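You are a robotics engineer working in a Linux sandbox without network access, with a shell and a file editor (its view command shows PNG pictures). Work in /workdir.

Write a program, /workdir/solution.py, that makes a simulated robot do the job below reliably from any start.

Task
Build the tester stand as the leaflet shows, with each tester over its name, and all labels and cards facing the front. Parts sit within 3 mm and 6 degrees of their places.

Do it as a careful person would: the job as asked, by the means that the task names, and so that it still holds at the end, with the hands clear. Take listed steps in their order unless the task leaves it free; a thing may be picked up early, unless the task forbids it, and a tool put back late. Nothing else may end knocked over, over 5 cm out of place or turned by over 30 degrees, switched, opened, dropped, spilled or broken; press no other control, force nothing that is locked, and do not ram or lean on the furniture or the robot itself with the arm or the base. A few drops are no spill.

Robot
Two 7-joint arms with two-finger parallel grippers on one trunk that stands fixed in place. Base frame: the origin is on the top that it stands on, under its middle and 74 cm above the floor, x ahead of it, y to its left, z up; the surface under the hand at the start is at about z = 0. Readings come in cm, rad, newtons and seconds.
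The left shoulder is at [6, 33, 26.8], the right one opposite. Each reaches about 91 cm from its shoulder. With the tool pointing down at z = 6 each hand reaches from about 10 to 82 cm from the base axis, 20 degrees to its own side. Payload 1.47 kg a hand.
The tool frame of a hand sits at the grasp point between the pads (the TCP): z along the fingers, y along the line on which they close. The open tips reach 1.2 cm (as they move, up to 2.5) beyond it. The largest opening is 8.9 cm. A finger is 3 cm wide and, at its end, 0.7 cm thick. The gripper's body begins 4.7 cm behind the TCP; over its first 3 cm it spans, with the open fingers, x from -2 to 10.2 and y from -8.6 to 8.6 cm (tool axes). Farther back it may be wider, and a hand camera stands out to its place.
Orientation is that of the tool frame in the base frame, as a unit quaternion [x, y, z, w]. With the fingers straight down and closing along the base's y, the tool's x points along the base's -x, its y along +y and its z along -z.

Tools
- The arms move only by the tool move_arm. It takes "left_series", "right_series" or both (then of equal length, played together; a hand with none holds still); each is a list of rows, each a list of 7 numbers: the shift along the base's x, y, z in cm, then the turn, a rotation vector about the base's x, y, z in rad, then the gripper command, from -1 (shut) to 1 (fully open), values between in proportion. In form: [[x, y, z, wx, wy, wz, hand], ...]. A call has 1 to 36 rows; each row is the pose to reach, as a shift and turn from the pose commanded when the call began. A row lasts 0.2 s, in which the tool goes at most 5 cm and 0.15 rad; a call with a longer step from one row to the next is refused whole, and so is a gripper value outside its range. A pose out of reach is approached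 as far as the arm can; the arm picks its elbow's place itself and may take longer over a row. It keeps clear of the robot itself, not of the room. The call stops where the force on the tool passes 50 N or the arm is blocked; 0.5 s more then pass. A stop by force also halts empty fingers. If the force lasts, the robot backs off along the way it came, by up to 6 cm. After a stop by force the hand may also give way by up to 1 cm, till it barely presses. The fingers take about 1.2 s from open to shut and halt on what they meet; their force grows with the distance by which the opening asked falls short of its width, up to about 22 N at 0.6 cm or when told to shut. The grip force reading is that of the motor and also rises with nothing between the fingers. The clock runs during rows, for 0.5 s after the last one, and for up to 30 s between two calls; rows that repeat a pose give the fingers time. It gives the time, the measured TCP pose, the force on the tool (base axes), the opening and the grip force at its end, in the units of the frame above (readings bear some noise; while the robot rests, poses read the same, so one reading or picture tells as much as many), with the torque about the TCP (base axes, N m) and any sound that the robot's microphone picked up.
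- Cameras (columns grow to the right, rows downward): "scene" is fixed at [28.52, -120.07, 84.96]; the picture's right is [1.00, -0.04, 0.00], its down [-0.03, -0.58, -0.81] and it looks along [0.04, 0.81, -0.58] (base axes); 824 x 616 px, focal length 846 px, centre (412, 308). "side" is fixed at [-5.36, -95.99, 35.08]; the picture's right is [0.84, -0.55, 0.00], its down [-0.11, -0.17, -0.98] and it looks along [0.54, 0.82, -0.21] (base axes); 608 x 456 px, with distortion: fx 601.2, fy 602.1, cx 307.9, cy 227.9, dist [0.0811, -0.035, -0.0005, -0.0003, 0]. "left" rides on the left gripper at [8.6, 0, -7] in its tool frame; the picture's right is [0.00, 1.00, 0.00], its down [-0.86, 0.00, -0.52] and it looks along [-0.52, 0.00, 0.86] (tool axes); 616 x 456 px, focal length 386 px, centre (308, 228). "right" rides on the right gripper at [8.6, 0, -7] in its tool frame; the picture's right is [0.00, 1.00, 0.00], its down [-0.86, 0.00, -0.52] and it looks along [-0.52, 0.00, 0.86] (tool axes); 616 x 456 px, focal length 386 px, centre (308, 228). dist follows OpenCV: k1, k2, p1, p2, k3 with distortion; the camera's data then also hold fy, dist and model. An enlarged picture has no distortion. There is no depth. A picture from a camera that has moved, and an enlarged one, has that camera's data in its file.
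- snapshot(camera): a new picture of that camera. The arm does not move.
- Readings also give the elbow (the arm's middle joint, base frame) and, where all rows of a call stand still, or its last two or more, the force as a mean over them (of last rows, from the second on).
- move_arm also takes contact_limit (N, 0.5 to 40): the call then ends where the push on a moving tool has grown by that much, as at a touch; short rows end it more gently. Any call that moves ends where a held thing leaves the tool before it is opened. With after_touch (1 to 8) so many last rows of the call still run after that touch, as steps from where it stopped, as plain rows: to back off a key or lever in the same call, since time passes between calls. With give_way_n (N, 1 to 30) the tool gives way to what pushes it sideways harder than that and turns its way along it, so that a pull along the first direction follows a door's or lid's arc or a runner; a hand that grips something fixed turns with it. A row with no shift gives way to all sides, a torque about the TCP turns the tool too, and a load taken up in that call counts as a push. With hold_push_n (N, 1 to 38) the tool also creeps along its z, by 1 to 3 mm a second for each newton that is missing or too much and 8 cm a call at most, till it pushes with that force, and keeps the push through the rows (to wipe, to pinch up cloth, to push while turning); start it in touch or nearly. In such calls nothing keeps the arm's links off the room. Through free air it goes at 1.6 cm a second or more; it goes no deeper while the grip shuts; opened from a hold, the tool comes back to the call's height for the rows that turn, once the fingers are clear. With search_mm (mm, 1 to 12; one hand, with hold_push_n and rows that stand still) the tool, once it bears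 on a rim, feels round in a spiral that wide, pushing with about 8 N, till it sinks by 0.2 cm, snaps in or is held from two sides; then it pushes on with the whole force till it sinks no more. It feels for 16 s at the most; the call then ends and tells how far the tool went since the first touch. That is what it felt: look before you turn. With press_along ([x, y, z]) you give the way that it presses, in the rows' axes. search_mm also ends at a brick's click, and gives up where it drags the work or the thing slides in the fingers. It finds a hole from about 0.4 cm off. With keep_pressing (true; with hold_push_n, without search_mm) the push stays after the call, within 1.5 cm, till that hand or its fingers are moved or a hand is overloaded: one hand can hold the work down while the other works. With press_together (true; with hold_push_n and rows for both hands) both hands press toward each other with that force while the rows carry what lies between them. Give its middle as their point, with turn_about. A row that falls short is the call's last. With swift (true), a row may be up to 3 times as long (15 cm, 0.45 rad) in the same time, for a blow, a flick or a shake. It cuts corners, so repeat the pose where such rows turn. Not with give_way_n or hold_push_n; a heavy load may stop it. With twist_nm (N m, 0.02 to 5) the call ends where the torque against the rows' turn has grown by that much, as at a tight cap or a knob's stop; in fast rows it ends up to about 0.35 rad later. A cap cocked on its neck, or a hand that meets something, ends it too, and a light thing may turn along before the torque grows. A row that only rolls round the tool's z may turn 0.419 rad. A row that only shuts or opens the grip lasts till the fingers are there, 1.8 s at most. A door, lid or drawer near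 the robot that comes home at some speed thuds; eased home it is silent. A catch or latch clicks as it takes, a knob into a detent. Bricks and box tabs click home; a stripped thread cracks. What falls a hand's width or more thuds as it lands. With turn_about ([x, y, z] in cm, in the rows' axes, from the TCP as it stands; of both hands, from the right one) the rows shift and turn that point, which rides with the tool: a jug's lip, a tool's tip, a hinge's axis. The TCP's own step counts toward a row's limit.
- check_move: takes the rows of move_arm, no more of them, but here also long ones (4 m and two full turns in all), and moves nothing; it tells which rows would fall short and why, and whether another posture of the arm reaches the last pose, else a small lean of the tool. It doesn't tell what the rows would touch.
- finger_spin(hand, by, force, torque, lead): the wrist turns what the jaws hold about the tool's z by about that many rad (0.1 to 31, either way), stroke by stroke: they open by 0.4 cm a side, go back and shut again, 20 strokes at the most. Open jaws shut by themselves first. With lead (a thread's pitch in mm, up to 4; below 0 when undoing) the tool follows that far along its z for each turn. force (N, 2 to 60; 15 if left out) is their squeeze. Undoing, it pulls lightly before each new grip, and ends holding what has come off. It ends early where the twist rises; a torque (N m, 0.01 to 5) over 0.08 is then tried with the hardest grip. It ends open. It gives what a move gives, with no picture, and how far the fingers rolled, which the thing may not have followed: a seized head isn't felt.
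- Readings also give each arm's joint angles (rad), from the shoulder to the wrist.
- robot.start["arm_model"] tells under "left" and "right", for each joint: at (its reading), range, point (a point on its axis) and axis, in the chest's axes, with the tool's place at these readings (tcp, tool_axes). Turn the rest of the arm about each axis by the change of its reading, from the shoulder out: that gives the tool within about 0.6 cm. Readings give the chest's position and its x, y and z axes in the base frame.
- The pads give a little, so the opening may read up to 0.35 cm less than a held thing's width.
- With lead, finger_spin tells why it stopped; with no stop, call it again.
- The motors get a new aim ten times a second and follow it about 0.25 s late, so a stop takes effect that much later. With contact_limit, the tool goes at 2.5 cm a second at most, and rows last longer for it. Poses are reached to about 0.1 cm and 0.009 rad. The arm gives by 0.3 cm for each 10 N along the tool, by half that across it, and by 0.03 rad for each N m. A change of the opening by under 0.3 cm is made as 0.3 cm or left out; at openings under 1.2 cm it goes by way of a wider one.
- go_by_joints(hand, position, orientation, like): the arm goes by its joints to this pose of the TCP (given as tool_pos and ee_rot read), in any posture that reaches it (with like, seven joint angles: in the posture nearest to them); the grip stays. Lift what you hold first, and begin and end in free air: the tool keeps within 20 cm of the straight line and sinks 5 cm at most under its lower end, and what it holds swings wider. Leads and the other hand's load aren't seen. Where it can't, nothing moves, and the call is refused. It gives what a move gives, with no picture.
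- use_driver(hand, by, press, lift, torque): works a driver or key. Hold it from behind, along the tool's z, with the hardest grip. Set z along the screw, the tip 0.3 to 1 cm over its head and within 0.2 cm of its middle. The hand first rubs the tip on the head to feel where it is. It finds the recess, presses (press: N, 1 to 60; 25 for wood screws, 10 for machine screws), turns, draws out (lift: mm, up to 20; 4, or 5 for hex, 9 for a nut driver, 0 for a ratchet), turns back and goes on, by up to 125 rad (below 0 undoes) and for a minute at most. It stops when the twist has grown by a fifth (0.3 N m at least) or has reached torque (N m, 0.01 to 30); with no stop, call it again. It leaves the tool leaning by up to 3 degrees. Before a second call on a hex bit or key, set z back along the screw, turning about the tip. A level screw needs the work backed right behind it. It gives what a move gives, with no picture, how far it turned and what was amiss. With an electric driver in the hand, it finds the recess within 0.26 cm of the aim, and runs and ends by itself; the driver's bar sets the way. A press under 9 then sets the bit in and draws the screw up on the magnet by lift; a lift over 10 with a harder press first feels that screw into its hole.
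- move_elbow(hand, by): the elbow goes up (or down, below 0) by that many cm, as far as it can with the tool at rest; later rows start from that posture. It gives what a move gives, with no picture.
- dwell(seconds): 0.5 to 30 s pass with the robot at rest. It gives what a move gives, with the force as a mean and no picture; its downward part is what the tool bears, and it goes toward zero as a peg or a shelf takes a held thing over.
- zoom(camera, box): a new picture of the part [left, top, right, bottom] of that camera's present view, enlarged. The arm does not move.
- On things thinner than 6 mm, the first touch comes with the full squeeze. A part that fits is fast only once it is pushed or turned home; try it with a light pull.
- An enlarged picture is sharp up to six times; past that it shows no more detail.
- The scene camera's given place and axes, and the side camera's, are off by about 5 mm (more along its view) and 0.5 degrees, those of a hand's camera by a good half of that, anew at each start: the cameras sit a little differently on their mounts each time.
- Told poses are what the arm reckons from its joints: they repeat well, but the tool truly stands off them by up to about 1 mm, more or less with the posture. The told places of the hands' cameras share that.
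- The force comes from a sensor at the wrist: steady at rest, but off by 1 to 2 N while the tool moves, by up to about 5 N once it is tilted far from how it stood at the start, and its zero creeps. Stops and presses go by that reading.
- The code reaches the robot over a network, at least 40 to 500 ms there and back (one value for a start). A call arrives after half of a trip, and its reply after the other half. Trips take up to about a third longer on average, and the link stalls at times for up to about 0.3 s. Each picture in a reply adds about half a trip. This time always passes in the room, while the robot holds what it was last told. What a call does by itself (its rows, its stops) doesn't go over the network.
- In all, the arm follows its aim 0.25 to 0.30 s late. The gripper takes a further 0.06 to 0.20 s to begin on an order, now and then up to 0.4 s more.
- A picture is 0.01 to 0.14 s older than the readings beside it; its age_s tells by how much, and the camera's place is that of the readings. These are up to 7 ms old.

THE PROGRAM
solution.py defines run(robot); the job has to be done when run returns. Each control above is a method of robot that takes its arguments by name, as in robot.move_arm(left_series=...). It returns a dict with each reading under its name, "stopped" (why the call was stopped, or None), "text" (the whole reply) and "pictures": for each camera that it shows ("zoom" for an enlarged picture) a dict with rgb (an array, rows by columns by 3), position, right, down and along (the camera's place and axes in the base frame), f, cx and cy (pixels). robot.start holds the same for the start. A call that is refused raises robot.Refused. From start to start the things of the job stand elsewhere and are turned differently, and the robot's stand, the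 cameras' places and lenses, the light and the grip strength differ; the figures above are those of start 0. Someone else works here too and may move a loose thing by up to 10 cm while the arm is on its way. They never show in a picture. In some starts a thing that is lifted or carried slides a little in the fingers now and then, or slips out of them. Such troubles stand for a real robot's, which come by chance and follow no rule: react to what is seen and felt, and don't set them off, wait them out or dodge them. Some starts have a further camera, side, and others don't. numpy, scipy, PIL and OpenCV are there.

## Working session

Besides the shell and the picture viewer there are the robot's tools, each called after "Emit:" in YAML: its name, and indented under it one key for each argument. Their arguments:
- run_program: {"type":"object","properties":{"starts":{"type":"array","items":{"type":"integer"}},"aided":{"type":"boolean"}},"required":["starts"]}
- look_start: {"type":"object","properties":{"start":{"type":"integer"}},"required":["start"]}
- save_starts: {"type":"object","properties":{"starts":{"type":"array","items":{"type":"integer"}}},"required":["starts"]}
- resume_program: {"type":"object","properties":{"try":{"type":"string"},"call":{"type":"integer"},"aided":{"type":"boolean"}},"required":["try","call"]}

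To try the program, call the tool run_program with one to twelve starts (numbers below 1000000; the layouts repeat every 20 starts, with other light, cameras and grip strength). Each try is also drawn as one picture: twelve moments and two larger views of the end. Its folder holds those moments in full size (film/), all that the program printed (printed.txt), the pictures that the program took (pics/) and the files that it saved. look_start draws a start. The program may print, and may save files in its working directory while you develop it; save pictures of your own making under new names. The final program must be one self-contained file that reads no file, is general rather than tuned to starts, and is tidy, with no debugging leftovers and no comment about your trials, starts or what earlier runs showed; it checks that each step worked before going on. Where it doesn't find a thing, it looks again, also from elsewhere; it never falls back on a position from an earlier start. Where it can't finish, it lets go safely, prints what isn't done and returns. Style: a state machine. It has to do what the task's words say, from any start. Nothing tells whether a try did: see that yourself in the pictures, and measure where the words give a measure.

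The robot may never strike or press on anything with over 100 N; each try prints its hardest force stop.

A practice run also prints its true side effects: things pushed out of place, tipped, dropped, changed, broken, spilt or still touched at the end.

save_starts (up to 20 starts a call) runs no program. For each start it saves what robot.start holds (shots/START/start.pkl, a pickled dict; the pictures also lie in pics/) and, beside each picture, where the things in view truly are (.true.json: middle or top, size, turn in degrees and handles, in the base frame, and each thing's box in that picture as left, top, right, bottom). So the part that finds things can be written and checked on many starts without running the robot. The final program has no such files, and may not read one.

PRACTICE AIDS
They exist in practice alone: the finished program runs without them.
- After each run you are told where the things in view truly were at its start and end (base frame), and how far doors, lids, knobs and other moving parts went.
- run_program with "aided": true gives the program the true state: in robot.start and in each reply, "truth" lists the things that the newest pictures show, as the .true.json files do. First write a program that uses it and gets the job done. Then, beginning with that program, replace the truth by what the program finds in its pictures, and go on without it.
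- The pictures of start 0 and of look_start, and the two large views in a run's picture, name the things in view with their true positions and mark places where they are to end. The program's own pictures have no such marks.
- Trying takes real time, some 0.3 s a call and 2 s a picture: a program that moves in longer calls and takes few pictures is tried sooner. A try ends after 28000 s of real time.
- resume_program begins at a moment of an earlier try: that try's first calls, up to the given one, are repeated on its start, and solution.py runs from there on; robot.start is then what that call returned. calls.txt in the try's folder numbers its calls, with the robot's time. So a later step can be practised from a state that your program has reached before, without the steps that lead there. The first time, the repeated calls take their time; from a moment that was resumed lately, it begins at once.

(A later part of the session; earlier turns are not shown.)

```bash
cd /workdir && cat src/e_parts.py
```

```text
# ---------------------------------------------------------------- the kit

STAND_TOP = 2.4
BACK_ROW, MIDDLE_ROW, FRONT_ROW = 4.23, -0.19, -4.4
SOCKET_X, POCKET_X = 9.18, 7.22
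CHAMFER = 0.125
TOUCH_SPAN = 1.5
FINGERS_DOWN = pose(turn=[[0, -1, 0], [-1, 0, 0], [0, 0, -1]])

# Colours as shares of the stand's white.
SLATE, GOLD, YELLOW, PLUM = (0.32, 0.38, 0.44), (0.76, 0.61, 0.27), (0.75, 0.64, 0.17), (0.23, 0.11, 0.17)
WINE, BROWN, SKY, WHITE = (0.29, 0.13, 0.16), (0.5, 0.35, 0.24), (0.31, 0.4, 0.48), (0.72, 0.73, 0.74)
ORANGE, GREEN, PAPER, SHEEN = (0.53, 0.29, 0.17), (0.27, 0.37, 0.34), (0.64, 0.61, 0.55), (0.98, 1.02, 1.12)


@dataclass
class Grasp:
    """The tool's pose in a part's frame, the width between the pads and how much it is disliked.

    The fingers come down play cm wider than that, rolled aside by an angle that the part follows as they shut.
    """
    tool: np.ndarray
    width: float
    cost: float
    play: float = 1.8
    roll: float = 0.0

    @property
    def approach_opening(self):
        return round(min(self.width + self.play, OPEN), 1)

    @property
    def release_opening(self):
        return round(self.width + min(self.play, 1.0), 1)

    def entry(self):
        pivot = shift(z=finger_tip(self.width) - 0.5)
        return self.tool @ pivot @ spin(EX, self.roll) @ inverse(pivot)

    def cramped(self):
        """Its variants for tight spots."""
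        rolled = [(play, way * roll, rise) for way in (1, -1)
                  for play, roll, rise in ((1.2, 10, 0), (1.2, 10, 0.22), (1.8, 10, 0), (1.8, 20, 0))]
        return [Grasp(self.tool @ shift(z=-rise), self.width, self.cost + abs(roll) / 10 + 3 * rise, play, roll)
                for play, roll, rise in [(1.0, 0, 0), *rolled]]


class Touch(Grasp):
    """The two fingertips, width apart, set on a part's upper face to drag it."""


def grasps(widths, points, bite, leans):
    """Pinches at the given points, bite cm up the pads, leaning about the line on which they close.

    widths maps the hand's turn (0: its camera in front) to the part's width there and a cost.
    A point is an offset from the part's axis toward the camera, a height and a cost.
    """
    found = []
    for (turn, (width, cost)), (offset, height, extra), lean in itertools.product(widths.items(), points, leans):
        tool = spin(EZ, turn) @ shift(0, -offset, height) @ spin(EX, lean) @ FINGERS_DOWN @ shift(z=bite - finger_tip(width))
        found.append(Grasp(tool, width, cost + extra + abs(lean) / 40))
    return found


def low_grasps(shape, widths, height):
    """Pinches for a part that lies on its side, with the fingers' ends just above the floor."""
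    found = []
    leans = [lean * way for lean in (45, 60, 90, 115, 135) for way in (1, -1)]
    for (turn, width), lean, gap in itertools.product(widths.items(), leans, (0.4, 0.6, 0.8)):
        below_axis = shape.bounds[1][1 if turn % 180 == 0 else 0] - gap
        bite = (below_axis - 1.5 * abs(np.cos(np.radians(lean)))) / abs(np.sin(np.radians(lean)))
        if below_axis > 0.09:
            found += grasps({turn: width}, [(0, height, 3 * gap)], bite, [lean])
    return found


def upended(height):
    """The turn that swaps a part's foot and top."""
    return shift(z=height) @ spin(EX, 180)


def both_ways(width, depth, depth_cost):
    return {0: (width, 0), 180: (width, 0), 90: (depth, depth_cost), 270: (depth, depth_cost)}


class Thing(Placed):
    """Something in the room, with the latest pictures that showed it where it is now.

    colours maps each colour that it has to the range of heights at which it shows.
    """

    reversible = False

    def __init__(self, name, shape, T=None, colours=()):
        super().__init__(T, shape)
        self.name, self.known, self.views = name, False, []
        self.colours = colours if isinstance(colours, dict) else dict.fromkeys(colours, (-np.inf, np.inf))
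        self.corners = box_corners(*shape.bounds)
        self.height = shape.bounds[1][2]

    def skin(self):
        return self.shape.hull()

    @property
    def fallen(self):
        return bool(tilt(self.T) > 20)

    def middle(self):
        return carry(self.T, EZ * self.height / 2)

    def paint(self, T, points):
        """Each colour that it has at a pose, and at which of the points (in its own frame) that may show."""
        return [(colour, (points[:, 2] >= low) & (points[:, 2] < high)) for colour, (low, high) in self.colours.items()]

    def displacement(self, A, B):
        """How far the thing's corners at one pose are from its corners at another."""
        gaps = np.linalg.norm(carry(A, self.corners)[:, None] - carry(B, self.corners), axis=-1)
        alike = self.reversible | (self.corners[:, None, 2] == self.corners[:, 2])
        return np.where(alike, gaps, np.inf).min(axis=1).max()


class Part(Thing):
    """A thing with a seat in the stand's frame, which it enters at the height of the mouth.

    label gives the half width and the range of heights of the writing on its front, if it has one.
    It is let go drop above its seat. The low holds are for when it has fallen over;
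    then it is easily taken for being turned by one of the lookalikes.
    """

    def __init__(self, name, shape, seat, mouth, holds, colours=(), label=None, drop=0.0, low_holds=(), lookalikes=()):
        super().__init__(name, shape, colours=colours)
        self.seat, self.depth, self.grasps = pose(seat), mouth - seat[2], holds
        self.label, self.drop, self.low_grasps, self.lookalikes = label, drop, list(low_holds), lookalikes
        self.stands_alone = bool(self.corners[-1, 1] > 0.5)
        self.on_stand = None

    @property
    def seated(self):
        return self.on_stand is not None

    def flanks(self):
        """The directions, in its frame, that can point up when it lies on its side."""
        return [EY, -EY] + [EX, -EX] * (self.stands_alone and isinstance(self.shape, Blocks))

    def touches(self):
        """Ways to set the fingertips, one behind the other along the part, on the face that it turns up."""
        size, up = np.ptp(self.corners, axis=0), uppermost(self.T)
        along = max((axis for axis in np.eye(3) if not axis @ up), key=lambda axis: axis @ size)
        for share, way, lean in itertools.product((0, -0.22, 0.22), (1, -1), (0, -20, 20, -40, 40)):
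            point = EZ * self.height / 2 + share * size * along
            near = self.skin[np.abs((self.skin - point) @ along) < 1.7] - point
            face = pose(point + up * (near @ up).max(), np.column_stack([np.cross(way * along, -up), way * along, -up]))
            tip = shift(1.5 * np.sign(lean), 0, -finger_tip(TOUCH_SPAN))
            yield Touch(face @ spin(EY, lean) @ tip, TOUCH_SPAN, 2 * abs(share) + abs(lean) / 40, play=0.0)

    def label_points(self, face, count):
        """A grid on the front (face 1) or back (face -1), where the writing would be."""
        half_width, low, high = self.label
        x, z = np.meshgrid(np.linspace(-half_width, half_width, count), np.linspace(low, high, count))
        return np.stack([x, -face * self.shape.face_depth(x, z), z], axis=-1)


class Post(Part):
    """Both its ends are alike. It mirrors its surroundings, so it has a colour only when it lies under the lights."""

    reversible = True

    def paint(self, T, points):
        return [(SHEEN, np.ones(len(points), bool))] if 50 < tilt(T) < 130 else []


def make_stand():
    shape = Blocks().add_box((22.4, 11.2, STAND_TOP), radius=0.13, foot_weight=0.1)
    for side in (-1, 1):
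        shape.add_square_hole((side * SOCKET_X, BACK_ROW, STAND_TOP), (1.66, 1.46), CHAMFER)
    shape.add_square_hole((0, MIDDLE_ROW, STAND_TOP), (5.92, 4.52), CHAMFER)
    shape.add_square_hole((0, FRONT_ROW, STAND_TOP), (7.19, 0.29), CHAMFER)
    shape.add_oval_hole((-POCKET_X, MIDDLE_ROW, STAND_TOP), (4.08, 2.35), 2.68, CHAMFER)
    shape.add_oval_hole((POCKET_X, MIDDLE_ROW, STAND_TOP), (4.43, 2.67), 3.18, CHAMFER)
    return Thing("stand", shape)


def make_card_board():
    """The board with the holders, less the edges at its back, which the header card hides."""
    shape = Blocks().add_box((20, 17, 0.8), radius=0.15, foot_weight=0.1)
    for size, at in (((18.9, 1.76, 3.0), (0, 6.22)), ((8.2, 1.8, 1.3), (0, -5.8)),
                     ((2.8, 2.6, 2.1), (-6.5, -0.5)), ((2.8, 2.6, 2.1), (6.5, -0.5))):
        shape.add_box(size, (*at, 0.8), 0.12, weight=0.1 if size[0] > 10 else 0.3, foot_weight=0.1)
    shape.edges = shape.edges[shape.edges[:, 1] < 4.5]
    return Thing("card board", shape, colours=[SLATE])


def make_tester_board():
    return Thing("tester board", Blocks().add_box((18, 17, 0.6), radius=0.15, foot_weight=0.1), colours=[SLATE])


def make_backdrop():
    """The space behind the work that the hands keep out of, for the sake of what stands there."""
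    shape = Blocks()
    shape.boxes = [(np.array([x, -90, -1]), np.array([70, 90, z]))
                   for x, z in ((1.5, 7.2), (6, 11.8), (10, 15), (12.5, 19), (15.5, 23), (18.5, 27))]
    return Thing("backdrop", shape)


def make_basket():
    """The basket, with the edges of its front half, its lip and what lies in it."""
    shape = Blocks().add_box((29.7, 22.6, 7.0), (0, 11.3, 0), foot_weight=0.4)
    shape.edges = shape.edges[shape.edges[:, 1] < 12]
    shape.boxes += list(np.array([((-15.1, -0.35, 6), (15.1, 22.8, 7)), ((-12.5, 2.5, 0), (12.5, 20.5, 8.5))]))
    return Thing("basket", shape)


def make_leaflet():
    """The leaflet on its easel, in steps, with the edges round its lower half."""
    shape, (_, back, up) = Blocks(), spin(EX, -30)[:3, :3].T
    shape.boxes = [(np.array([-21, z * up[1] / up[2], 0]), np.array([21, 19.3, z + 1.5])) for z in np.arange(0, 26, 1.5)]
    shape.add_line(-21 * EX + 0.3 * up, 21 * EX + 0.3 * up, -back, -up, detail=5.0)
    for side in (-EX, EX):
        shape.add_line(21 * side, 21 * side + 15 * up, -back, side, detail=5.0)
    return Thing("leaflet", shape)


def make_trunk():
    shape = Blocks().add_box((10.6, 10.6, 7.9)).add_box((19.4, 5.4, 2.2), (-2.4, 0, 7.9))
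    for z in range(10, 40, 3):
        shape.add_box((6.0, 4.6, 3.0), (-0.5 * (z - 8), 0, z))
    return Thing("trunk", shape)


def make_post(name, side):
    shape = Blocks().add_box((0.56, 0.42, 10), weight=0.5, foot_weight=1)
    for flange in (-1, 1):
        shape.add_box((1.6, 0.49, 10), (0, flange * 0.455, 0), 0.08, foot_weight=1)
    widths = both_ways(1.6, 1.4, 0.3)
    holds = grasps(widths, [(0, 8.2, 0)], 1.7, (0, 15, -15, 30, -30, 45, -45, 60, -60))
    low_holds = [grasp for height in (5.5, 7.5, 9.0) for grasp in low_grasps(shape, widths, height)]
    return Post(name, shape, (side * SOCKET_X, BACK_ROW, 0.4), STAND_TOP, holds,
                low_holds=low_holds, lookalikes=[spin(EZ, 90)])


def make_header():
    shape = Blocks().add_box((17.6, 0.3, 17.0))
    shape.add_line(np.array([-8.8, -0.15, 0.5]), np.array([8.8, -0.15, 0.5]), -EY, -EY)
    holds = grasps({90: (0.3, 0), 270: (0.3, 0)}, [(0, 15.0, 0)], 2.0, (0, -12, 12, -24))
    return Part("header card", shape, (0, BACK_ROW, STAND_TOP), 10.6, holds, [PLUM, PAPER], (6.0, 12.4, 16.2))


def make_ticket():
    shape = Blocks().add_box((7.0, 0.2, 3.8), foot_weight=1)
    holds = [grasp for x in (2.4, -2.4, 2.8, -2.8, 3.1, -3.1) for grasp in grasps(
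        {90: (0.2, 0), 270: (0.2, 0)}, [(x, 3.3, x * x / 12)], 0.6, np.sign(x) * np.array([7, 10, 12, 15, 18, 22]))]
    return Part("price ticket", shape, (0, FRONT_ROW, 1.2), STAND_TOP, holds, [YELLOW, PAPER], (2.6, 1.9, 3.4), 0.7)


def make_plinth():
    shape = Blocks().add_box((5.8, 4.4, 3.2), radius=0.16, foot_weight=0.7)
    shape.add_oval_hole((0, 0, 3.2), (4.13, 2.645), 2.7, CHAMFER)
    widths = both_ways(5.8, 4.4, 0)
    holds = grasps(widths, [(0, 2.3, 0), (0, 2.7, 0.3)], 0.9, (0, 11, 15, -15, 22, 30, -30, 45, -45))
    holds += grasps(widths, [(0.8, 2.7, 0.5)], 0.9, (7,))
    low_holds = grasps(widths, [(0, 1.6, 0)], 0.9, (90, -90)) + grasps(widths, [(0, 0.7, 0)], 0.9, (135, -135, 180))
    return Part("plinth", shape, (0, MIDDLE_ROW, 1.6), STAND_TOP, holds, [GOLD],
                low_holds=low_holds, lookalikes=[upended(3.2)])


def make_tester(name, shape, body, cap, seat, mouth, hold_height):
    def widths(height):
        return both_ways(*np.round(2 * np.max(list(shape.half_widths(height + np.linspace(-1.4, 1.4, 9))), axis=1), 1), 0)

    leans = (0, 12, 15, -15, 20, 25, 30, -30, 35, -38, 45, -45, 60, -60)
    holds = grasps(widths(hold_height), [(0, hold_height, 0)], 1.7, leans)
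    low_holds = [grasp for height in np.linspace(1.5, hold_height, 4) for grasp in low_grasps(shape, widths(height), height)]
    colours = {body: (0, shape.cap_from), cap: (shape.cap_from, np.inf)}
    label = (1.0, 0.3 * shape.bounds[1][2], 0.58 * shape.bounds[1][2])
    return Part(name, shape, seat, mouth, holds, colours, label, low_holds=low_holds)


NIGHT_LOTION = Bottle([(0, 1.77, 1.06), (0.12, 1.86, 1.14), (0.4, 1.93, 1.21), (1.5, 1.99, 1.24), (5.0, 2.02, 1.25),
                       (6.6, 2.0, 1.25), (7.4, 1.96, 1.23), (7.9, 1.87, 1.2), (8.25, 1.68, 1.19), (8.55, 1.33, 1.12),
                       (8.75, 1.07, 1.07), (10.45, 1.02, 1.02), (10.55, 1.0, 1.0), (10.6, 0.88, 0.88)], 2.62, 8.72, 2.0)
HAND_LOTION = Bottle([(0, 1.78, 0.91), (0.12, 1.88, 1.0), (0.4, 1.94, 1.07), (1.5, 1.96, 1.11), (3.0, 1.94, 1.09),
                      (4.2, 1.85, 1.08), (5.4, 1.83, 1.06), (6.6, 1.85, 1.02), (7.4, 1.9, 1.0), (8.0, 1.94, 1.02),
                      (8.6, 1.79, 1.0), (9.2, 1.57, 0.97), (9.53, 1.35, 0.96), (9.65, 1.11, 0.8), (9.72, 0.44, 0.28)],
                     2.62, 7.88, 2.3)
FOOT_TALC = Bottle([(0, 1.88, 0.99), (0.12, 2.07, 1.18), (0.4, 2.16, 1.28), (1.3, 2.12, 1.28), (2.5, 2.06, 1.27),
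                    (3.3, 1.93, 1.19), (4.1, 1.8, 1.14), (4.8, 1.71, 1.11), (5.4, 1.72, 1.1), (6.0, 1.93, 1.19),
                    (6.6, 2.05, 1.29), (8.27, 2.03, 1.29), (8.4, 1.95, 1.21), (8.47, 0.58, 0.43)], 2.84, 6.56, 2.23)


class Kit:
    """The things of the job; parts lists them in the order of the leaflet's steps."""

    def __init__(self):
        self.stand, self.card_board, self.tester_board = make_stand(), make_card_board(), make_tester_board()
        self.backdrop, self.trunk = make_backdrop(), make_trunk()
        self.scenery = {make_basket(): self.stand, make_leaflet(): self.tester_board}
        self.posts = [make_post("right post", 1), make_post("left post", -1)]
        self.header, self.plinth, self.ticket = make_header(), make_plinth(), make_ticket()
        self.testers = [
            make_tester("night lotion", NIGHT_LOTION, WINE, BROWN, (0, MIDDLE_ROW, 3.3), 4.8, 6.3),
            make_tester("foot talc", FOOT_TALC, SKY, WHITE, (POCKET_X, MIDDLE_ROW, 0.9), STAND_TOP, 7.3),
            make_tester("hand lotion", HAND_LOTION, ORANGE, GREEN, (-POCKET_X, MIDDLE_ROW, 0.9), STAND_TOP, 7.6)]
        self.parts = [*self.posts, self.header, self.plinth, *self.testers, self.ticket]
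        self.holders = {self.posts[0]: shift(6.5, -0.5, 0.8), self.posts[1]: shift(-6.5, -0.5, 0.8),
                        self.header: shift(0, 6.22, 0.8), self.ticket: shift(0, -5.8, 0.8)}

    def things(self, *but):
        return [thing for thing in (self.stand, self.card_board, self.tester_board, *self.parts)
                if thing.known and thing not in but]

    def back(self):
        """How far back the stand and the boards reach."""
        return max((carry(base.T, base.corners)[:, 0].max() for base in self.things(*self.parts)), default=38.0)

    def known_scenery(self):
        return [thing for thing in self.scenery if thing.known]

    def obstacles(self, *but):
        """What the hands keep clear of; the backdrop recedes once all the scenery in it is known."""
        scenery = self.known_scenery()
        self.backdrop.T = shift(self.back() + 12 * (len(scenery) == len(self.scenery)))
        return self.things(*but) + scenery + [self.backdrop, self.trunk]

    def home(self, part):
        return self.card_board if part in self.holders else self.tester_board

    def likely_place(self, thing):
        if thing in self.scenery:
            return np.array([self.back() + 2, 1.2 * self.scenery[thing].T[1, 3], 0])
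        if isinstance(thing, Part) and self.home(thing).known:
            return self.home(thing).middle()
        board = self.home(thing) if isinstance(thing, Part) else thing
        return np.array([27.0, {self.stand: 0, self.card_board: 26, self.tester_board: -24}[board], 0])

    def floor(self, thing, places):
        """The heights of the tops that a thing would rest on with its middle over the places."""
        heights = np.zeros(np.shape(places)[:-1])
        for base in self.things(*self.parts) if isinstance(thing, Part) else ():
            top = base.shape.boxes[0][1]
            heights = np.where(np.all(np.abs(carry(inverse(base.T), places)[..., :2]) < top[:2], axis=-1), top[2], heights)
        return heights

    def set_on_floor(self, thing, T):
        """A pose moved up or down till the thing rests on the top below its middle."""
        return raised(T, self.floor(thing, carry(T, EZ * thing.height / 2)) - carry(T, thing.skin)[:, 2].min())

    def laid_flat(self, thing, T):
        """The pose nearest to a given one at which a thing rests on a face."""
        about = pose(carry(T, EZ * thing.height / 2))
        return self.set_on_floor(thing, about @ turn_onto(T[:3, :3] @ uppermost(T), EZ) @ inverse(about) @ T)

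    def has_room(self, thing):
        """Whether a fallen thing's pose is possible, in that it does not reach deep into another thing."""
        core = carry(thing.T, thing.skin)
        return not thing.fallen or all(other.shape.distance(carry(inverse(other.T), core)).min() > -0.4
                                       for other in self.things(thing))

    def sockets(self, part):
        """The poses that a holder or the stand would give a part."""
        kin = [part] + [post for post in self.posts if part in self.posts and post is not part]
        return ([self.card_board.T @ self.holders[p] for p in kin if p in self.holders and self.card_board.known]
                + [self.stand.T @ p.seat for p in kin if p in self.parts and self.stand.known])

    def seats(self, part):
        seat = self.stand.T @ part.seat
        return [seat] if part.label else [seat, seat @ spin(EZ, 180)]

    def mates(self, part):
        """The parts that take a part up."""
        return {self.header: self.posts, self.testers[0]: [self.plinth]}.get(part, [])

    def seat_line(self, part, like):
        """The seat of a part, the same way round as a given pose, under the mouth as that really is."""
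        seat = self.stand.T @ part.seat
        mates = [mate for mate in self.mates(part) if mate.seated]
        if mates:
            tops = np.array([carry(mate.T, EZ * mate.height) for mate in mates])
            seat[:2, 3] = tops.mean(axis=0)[:2]
            if len(tops) == 2:
                across = carry(inverse(seat), tops[0]) - carry(inverse(seat), tops[1])
                seat = seat @ spin(EZ, np.degrees(np.arctan(across[1] / across[0])))
        return seat if seat[:3, 0] @ like[:3, 0] > 0 else seat @ spin(EZ, 180)

    def follow_stand(self):
        for part in self.parts:
            if part.seated:
                part.T = self.stand.T @ part.on_stand
```

```bash
cd /workdir && cat src/k_job.py src/i_move.py
```

```text
# ---------------------------------------------------------------- the job

ROUNDS_PER_PART = 10
PLACE_TOLERANCE, TURN_TOLERANCE = 0.3, 6.0
SLACK = 0.05
TOUCH = 4.0
HEAVIEST_PART = 2.5
FAILURE_COST = 0.4


class Job:
    """The state machine: each state is a method that returns the next one."""

    def __init__(self, robot):
        self.rig, self.kit = Rig(robot), Kit()
        self.planner = Planner(self.rig, self.kit)
        self.mover = Mover(self.rig, self.planner)
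        self.eyes = Eyes(self.rig, self.kit, self.mover)
        self.part = self.plan = self.load = None
        self.surveyed, self.tare = False, 0.0
        self.rounds = collections.Counter()

    def run(self):
        state = self.survey
        while state:
            try:
                state = state()
            except (Trouble, self.rig.robot.Refused) as trouble:
                print(f"Trouble: {trouble}.")
                state = self.recover

    @property
    def side(self):
        return self.plan.side

    def spend_round(self, what, limit):
        self.rounds[what] += 1
        return self.rounds[what] <= limit

    def survey(self):
        """Calibrates both cameras on the stand and finds the boards and parts."""
        kit, eyes = self.kit, self.eyes
        for side, board in zip(SIDES, (kit.card_board, kit.tester_board)):
            self.mover.park(other(side))
            for _ in range(3):
                eyes.find(kit.stand, [side])
                if eyes.calibrate(side):
                    break
            else:
                raise Trouble("the stand can't be measured")
            views = eyes.hunt(board, kit.likely_place(board), [side])
            for part in kit.parts:
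                if kit.home(part) is board:
                    eyes.search(part, views, board.middle())
        for part in kit.parts:
            if not part.known:
                eyes.find(part)
        self.surveyed = True
        return self.choose

    def choose(self):
        """Takes up the first step of the leaflet that is not done."""
        self.part = next((part for part in self.kit.parts if not part.seated), None)
        if self.part is None:
            return self.review
        return self.locate if self.spend_round(self.part, ROUNDS_PER_PART) else self.finish

    def locate(self):
        part = self.part
        self.eyes.find(part)
        if part.fallen:
            self.eyes.inspect(part)
        if part.label and not self.eyes.read_label(part):
            raise Trouble(f"the front of the {part.name} can't be told")
        if self.in_place(part) and self.seat([part], self.eyes.front_pictures([part])):
            return self.choose
        return self.make_plan

    def in_place(self, part):
        distance, angle = min(apart(part.T, self.kit.seat_line(part, seat)) for seat in self.kit.seats(part))
        return distance < PLACE_TOLERANCE and angle < TURN_TOLERANCE

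    def seat(self, parts, views):
        """Notes which of the parts the pictures show in place. Returns whether all are."""
        seen = self.eyes.measure_seated(parts, views)
        for part in parts:
            part.on_stand = inverse(self.kit.stand.T) @ part.T if part in seen and self.in_place(part) else None
            if not part.seated:
                print(f"The {part.name} is not seen in its place.")
        return all(part.seated for part in parts)

    def make_plan(self):
        for side in SIDES:
            self.mover.park(side)
        plans = self.planner.plans(self.part, self.rounds["relays", self.part])
        plan = next(filter(self.planner.workable, plans), None)
        if plan is None:
            self.eyes.find_scenery()
            raise Trouble(f"no hand can take the {self.part.name}")
        self.plan, self.part, plan.part.T = plan, plan.part, plan.start
        return self.approach

    def hover(self):
        return self.planner.hover(self.part, self.part.T, self.plan.grasp)

    def approach(self):
        """Brings the open hand over the part and makes sure that nothing there was moved meanwhile."""
        part, side, eyes = self.part, self.side, self.eyes
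        self.rig.grip(side, self.plan.grasp.approach_opening)
        if not self.mover.go(side, self.hover(), roll=self.plan.roll):
            raise Trouble(f"the way to the {part.name} is barred")
        if not eyes.track(side, part):
            print(f"The {part.name} is not where it was.")
            eyes.hunt(part, part.middle())
            return self.choose
        views = [self.rig.snapshot(side)]
        strays = [thing for thing in self.kit.things(part) if eyes.has_strayed(thing, views)
                  and thing not in (self.kit.card_board, self.kit.tester_board)]
        if strays and self.spend_round(("strays", part), 1):
            eyes.take_stock(nearer_first(strays[0].middle()), strays[0].middle())
            return self.choose
        return self.drag if isinstance(self.plan.grasp, Touch) else self.take

    def drag(self):
        rig, part, side, plan = self.rig, self.part, self.side, self.plan
        self.mover.nudge(side, self.hover())
        touch = part.T @ plan.grasp.tool
        if rig.feel(side, raised(touch, 0.8), 0.5, TOUCH) or not rig.feel(side, raised(touch, -0.8), 0.1, TOUCH - 1):
            raise Trouble(f"the fingers missed the {part.name}")
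        here, move = rig.tool(side), plan.goal @ inverse(plan.start)
        rig.rub(side, move @ here)
        part.T, part.views = rig.tool(side) @ inverse(here) @ part.T, []
        self.rise(side)
        return self.choose

    def take(self):
        rig, part, grasp, side = self.rig, self.part, self.plan.grasp, self.side
        self.mover.nudge(side, self.hover())
        target = part.T @ grasp.entry
        touched = rig.feel(side, target, 0.5, TOUCH + 1)
        if touched and rig.tool(side)[2, 3] > target[2, 3] + 0.4:
            raise Trouble(f"the fingers met something at the {part.name}")
        if not self.eyes.track(side, part) or apart(target, part.T @ grasp.entry)[0] > 0.6:
            raise Trouble(f"the {part.name} is not between the fingers")
        target = part.T @ grasp.entry
        target[2, 3] = rig.tool(side)[2, 3] + (0.25 if touched else max(-0.1, target[2, 3] - rig.tool(side)[2, 3]))
        if apart(rig.tool(side), target)[0] > 0.08:
            self.mover.nudge(side, target)
        self.tare = rig.weight(side)
        rig.grip(side, 0.0)
        if not self.grips():
            raise Trouble(f"the grip on the {part.name} missed")
        held = inverse(rig.tool(side)) @ part.T @ grasp.entry @ inverse(grasp.tool)
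        self.load = Load(part, grasp, held, held, part.T)
        self.mover.working, part.views = side, []
        return self.lift

    def lift(self):
        rig, side = self.rig, self.side
        stopped = rig.feel(side, raised(rig.tool(side), self.planner.lift_height(self.part, self.part.T)), 0.5, 12)
        if stopped:
            raise Trouble(f"lifting the {self.part.name} ended early: {stopped}")
        if rig.weight(side) - self.tare > HEAVIEST_PART:
            rig.feel(side, self.load.origin @ inverse(self.load.held), 0.2, TOUCH)
            self.let_go()
            raise Trouble(f"the {self.part.name} was caught on something")
        if not self.holds():
            raise Trouble(f"the {self.part.name} did not come up")
        return self.carry

    def grips(self):
        """Whether the shut fingers stand as far apart as the part is wide."""
        return abs(self.rig.width(self.side) - self.plan.grasp.width + 0.15) < 0.45

    def holds(self):
        return self.grips() and self.eyes.check_load(self.side, self.load)

    def goal(self, height):
        """The tool pose that has the part that high over where it is to go."""
        goal = self.kit.seat_line(self.part, self.plan.goal) if self.plan.final else self.plan.goal
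        return raised(goal, height) @ inverse(self.load.held)

    def carry(self):
        if not self.mover.go(self.side, self.goal(CARRY_GAP + self.plan.final * self.part.depth), self.load):
            raise Trouble(f"the way with the {self.part.name} is barred")
        self.part.T = self.rig.tool(self.side) @ self.load.held
        return self.align if self.plan.final else self.set_down

    def miss(self):
        """How far the part's foot is from lying straight over its mouth."""
        wanted = self.kit.seat_line(self.part, self.plan.goal)
        foot = self.part.corners[::2]
        now = self.rig.tool(self.side) @ self.load.held
        return np.linalg.norm((carry(now, foot) - carry(wanted, foot))[:, :2], axis=1).max()

    def align(self):
        """Measures the part against its seat and corrects till it hangs straight over it."""
        part, side, azimuths = self.part, self.side, [45, 8]
        for round_ in range(5):
            if not (self.eyes.measure_load(side, self.load, azimuths) and self.grips()):
                raise Trouble(f"the {part.name} is not in the hand")
            azimuths.reverse()
            if not self.mover.make_room(side, [Leg(self.rig.tool(side), self.goal(part.drop))]):
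                raise Trouble(f"the {side} arm can't bring the {part.name} down to its seat")
            first_miss = self.miss()
            for _ in range(5 if round_ else 2):
                if round_ and self.miss() < SLACK:
                    break
                self.mover.nudge(side, self.goal(part.depth + HOVER_GAP))
            if round_ and first_miss < 3 * SLACK:
                return self.insert
        raise Trouble(f"the {part.name} does not come to rest over its seat")

    def insert(self):
        """Lowers the part, slowly through the mouth and onto the seat, till it bears."""
        rig, part, side = self.rig, self.part, self.side
        start = rig.tool(side)
        height = start[2, 3] - self.goal(0)[2, 3]
        end = part.drop or -0.3
        heights = [height]
        while heights[-1] > end:
            slow = heights[-1] > part.depth - 0.4 or heights[-1] < 0.8
            heights.append(max(end, heights[-1] - (0.1 if slow else 0.35)))
        rig.play(side, [raised(start, h - height) for h in heights[1:]], contact_limit=TOUCH)
        left = rig.tool(side)[2, 3] - self.goal(0)[2, 3]
        if left < part.drop + 0.25:
            return self.release
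        if not self.spend_round(part, ROUNDS_PER_PART):
            raise Trouble(f"the {part.name} does not go in")
        rig.feel(side, start, 0.4, 12)
        return self.align

    def set_down(self):
        rig, side = self.rig, self.side
        if not self.holds():
            raise Trouble(f"the {self.part.name} is not in the hand")
        self.rounds["relays", self.part] += 1
        self.mover.nudge(side, self.goal(CARRY_GAP))
        rig.feel(side, self.goal(0.6), 0.5, TOUCH)
        rig.feel(side, self.goal(-0.5), 0.1, TOUCH)
        self.let_go()
        self.mover.working = None
        return self.choose

    def let_go(self):
        rig, part, side, grasp = self.rig, self.part, self.side, self.load.grasp
        part.T = rig.tool(side) @ self.load.held
        rig.grip(side, grasp.release_opening)
        self.load = None
        self.rise(side)

    def rise(self, side):
        here = self.rig.tool(side)
        self.rig.feel(side, raised(here, self.hover()[2, 3] - here[2, 3]), 0.5, TOUCH + 2)

    def release(self):
        self.let_go()
        return self.verify

    def verify(self):
        part = self.part
        part.T = self.kit.seat_line(part, self.plan.goal)
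        sides = [self.side] + [other(self.side)] * self.eyes.watch_seat(other(self.side), part, 45)
        self.seat([part], [view for side in sides for view in self.eyes.seat_pictures(side, part)])
        self.mover.working = None
        return self.choose

    def review(self):
        """Looks the finished stand over from the front; what is amiss is taken up again."""
        kit = self.kit
        self.eyes.find(kit.stand)
        views = self.eyes.front_pictures(kit.parts)
        self.seat(kit.parts, views)
        for part, view in zip(itertools.cycle([kit.stand, *kit.parts]), views):
            if part in kit.parts and part.label and shows_print(view, part, kit.things(part)) is False:
                print(f"The {part.name} does not face the front.")
                part.on_stand = None
        done = all(part.seated for part in kit.parts)
        return self.finish if done or not self.spend_round("review", 2) else self.choose

    def recover(self):
        """Goes on with a part that is still held, or else gets the hands clear and looks anew."""
        if not self.spend_round("recover", 12):
            return self.finish
        if self.load and self.holds():
            self.withdraw(self.side)
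            self.eyes.find(self.kit.stand, [other(self.side)])
            return self.carry
        lost, self.load, self.mover.working = self.load, None, None
        if self.plan:
            self.plan.grasp.cost += FAILURE_COST
        for side in SIDES:
            if self.rig.opening[side] == 0:
                self.rig.grip(side, self.plan.grasp.release_opening)
            self.withdraw(side)
        if lost:
            return self.assess
        return self.choose if self.surveyed else self.survey

    def assess(self):
        """Finds a part that fell, and checks the seated ones, which it may have hit."""
        self.part.known, place = False, self.rig.tool(self.side)[:3, 3]
        self.eyes.find_scenery()
        self.eyes.hunt(self.part, place)
        seated = [part for part in self.kit.parts if part.seated]
        if seated:
            self.seat(seated, self.eyes.front_pictures(seated))
        return self.choose

    def withdraw(self, side):
        here = self.rig.tool(side)
        if here[2, 3] < 22:
            self.rig.feel(side, raised(here, 22 - here[2, 3]), 0.5, 12)

    def put_back(self):
        """Returns a held part to where it was taken from or, failing that, lowers it where it is."""
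        with contextlib.suppress(Trouble):
            self.mover.go(self.side, raised(self.load.origin, 4.5) @ inverse(self.load.held), self.load)
        here = self.rig.tool(self.side)
        self.rig.feel(self.side, raised(here, -(here @ self.load.held)[2, 3]), 0.3, TOUCH)
        self.let_go()

    def finish(self):
        self.mover.working = None
        with contextlib.suppress(Trouble, self.rig.robot.Refused):
            if self.load:
                self.put_back()
            for side in SIDES:
                self.mover.park(side)
        undone = [part.name for part in self.kit.parts if not part.seated]
        print("Not done: " + ", ".join(undone) + "." if undone else "The tester stand is built.")


def run(robot):
    Job(robot).run()


# ---------------------------------------------------------------- getting about

LOOK_FLOOR = 20.0


def bearing_merit(target, azimuth, elevation):
    """Rates a camera's place by how nearly it lies in a direction from the target (azimuth 0: in front)."""
    wanted = carry(spin(EZ, azimuth) @ spin(EY, elevation), -EX)
    return lambda eye: -np.degrees(np.arccos(np.clip(unit(eye - target) @ wanted, -1, 1))) / 15


class Mover:
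    """Takes the hands along planned routes, the idle one out of the other's way."""

    def __init__(self, rig, planner):
        self.rig, self.planner = rig, planner
        self.working = None

    def hand(self, side):
        return Thing("hand", gripper_shape(self.rig.width(side), True), self.rig.tool(side))

    def go(self, side, end, load=None, roll=None):
        """Returns whether there was a way, and if a roll is given, one that leaves the wrist so."""
        legs = self.free_route(side, end, load, roll)
        if not legs and self.idles_about(other(side)):
            self.park(other(side))
            legs = self.free_route(side, end, load, roll)
        stopped = legs and self.rig.follow(side, legs, GENTLE if load else BRISK)
        if stopped:
            raise Trouble(f"the {side} hand was stopped on its way: {stopped}")
        return bool(legs)

    def free_route(self, side, end, load, roll):
        for legs, after in self.planner.routes_from_here(side, end, load):
            if (roll is None or abs(after - roll) < 180) and self.passes_other_hand(side, legs, load):
                if self.rig.reaches(side, legs):
                    return legs
        return None

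    def idles_about(self, side):
        return self.working != side and not self.rig.in_home_posture(side)

    def make_room(self, side, legs):
        """Returns whether the working arm can follow the legs, if need be after parking the other one."""
        if self.idles_about(other(side)) and not self.rig.reaches(side, legs):
            self.park(other(side))
        return self.rig.reaches(side, legs)

    def passes_other_hand(self, side, legs, load):
        points = gripper_skin(round(self.rig.width(side), 1), 3.0)
        if load:
            points = np.vstack([points, carry(load.held, load.part.corners)])
        swept = np.vstack([carry(T, points) for leg in legs for T in leg.even(4, 15)])
        hand, room = self.hand(other(side)), 8.0 if self.idles_about(other(side)) else 3.0
        return hand.shape.distance(carry(inverse(hand.T), swept)).min() > room

    def go_home(self, side):
        """Returns whether there was a way."""
        rig, home = self.rig, self.rig.home(side)
        if apart(rig.tool(side), home)[0] < 3:
            return True
        legs = next((legs for legs, _ in self.planner.routes_from_here(side, home) if rig.reaches(side, legs)), None)
        return bool(legs) and not rig.follow(side, legs)

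    def park(self, side):
        """Brings an arm home, if need be after the other one, or else by its joints from high above the work."""
        rig = self.rig
        if not (self.go_home(side) or self.working != other(side) and self.go_home(other(side)) and self.go_home(side)):
            here = rig.tool(side)
            rig.follow(side, [Leg(here, raised(here, max(0.0, 36 - here[2, 3])))])
        if not rig.in_home_posture(side):
            if rig.tool(side)[2, 3] < 28:
                raise Trouble(f"the {side} hand can't rise")
            rig.take_home_posture(side)

    def vantages(self, side, target, distance, merit):
        """Tool poses, well above the work, from which the camera has the target in its middle."""
        planner, found = self.planner, []
        obstacles = planner.kit.obstacles() + [self.hand(other(side))] * (self.working == other(side))
        for yaw, lean in itertools.product(range(-135, 136, 15), (-30, -15, 0, 10, 20, 30)):
            tool = self.rig.viewpoint(side, target, distance, yaw, lean, 4)
            cost = planner.stretch_cost(side, tool) + abs(yaw) / 400
            if cost < np.inf:
                found.append((cost - merit(carry(tool, self.rig.on_tool[side][:3, 3])), tool))
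        for _, tool in sorted(found, key=lambda entry: entry[0]):
            points = carry(tool, gripper_skin(round(self.rig.width(side), 1), 3.0))
            if points[:, 2].min() > LOOK_FLOOR and clearance(points, obstacles, 5.0) > 3.5:
                yield tool

    def look(self, side, target, distance, merit):
        """Brings a camera to the best place that it can reach. Returns whether it reached any."""
        return any(self.go(side, tool) for tool in itertools.islice(self.vantages(side, target, distance, merit), 8))

    def nudge(self, side, target):
        """Corrects the tool's pose finely: a small lift on the way frees the joints of their friction."""
        here = self.rig.tool(side)
        way = Leg(raised(here, 0.3), raised(target, 0.4)).even(1.0, 3)
        stopped = self.rig.play(side, way + [way[-1], raised(target, 0.15), target, target])
        if stopped:
            raise Trouble(f"the {side} hand was stopped in a small move: {stopped}")
```

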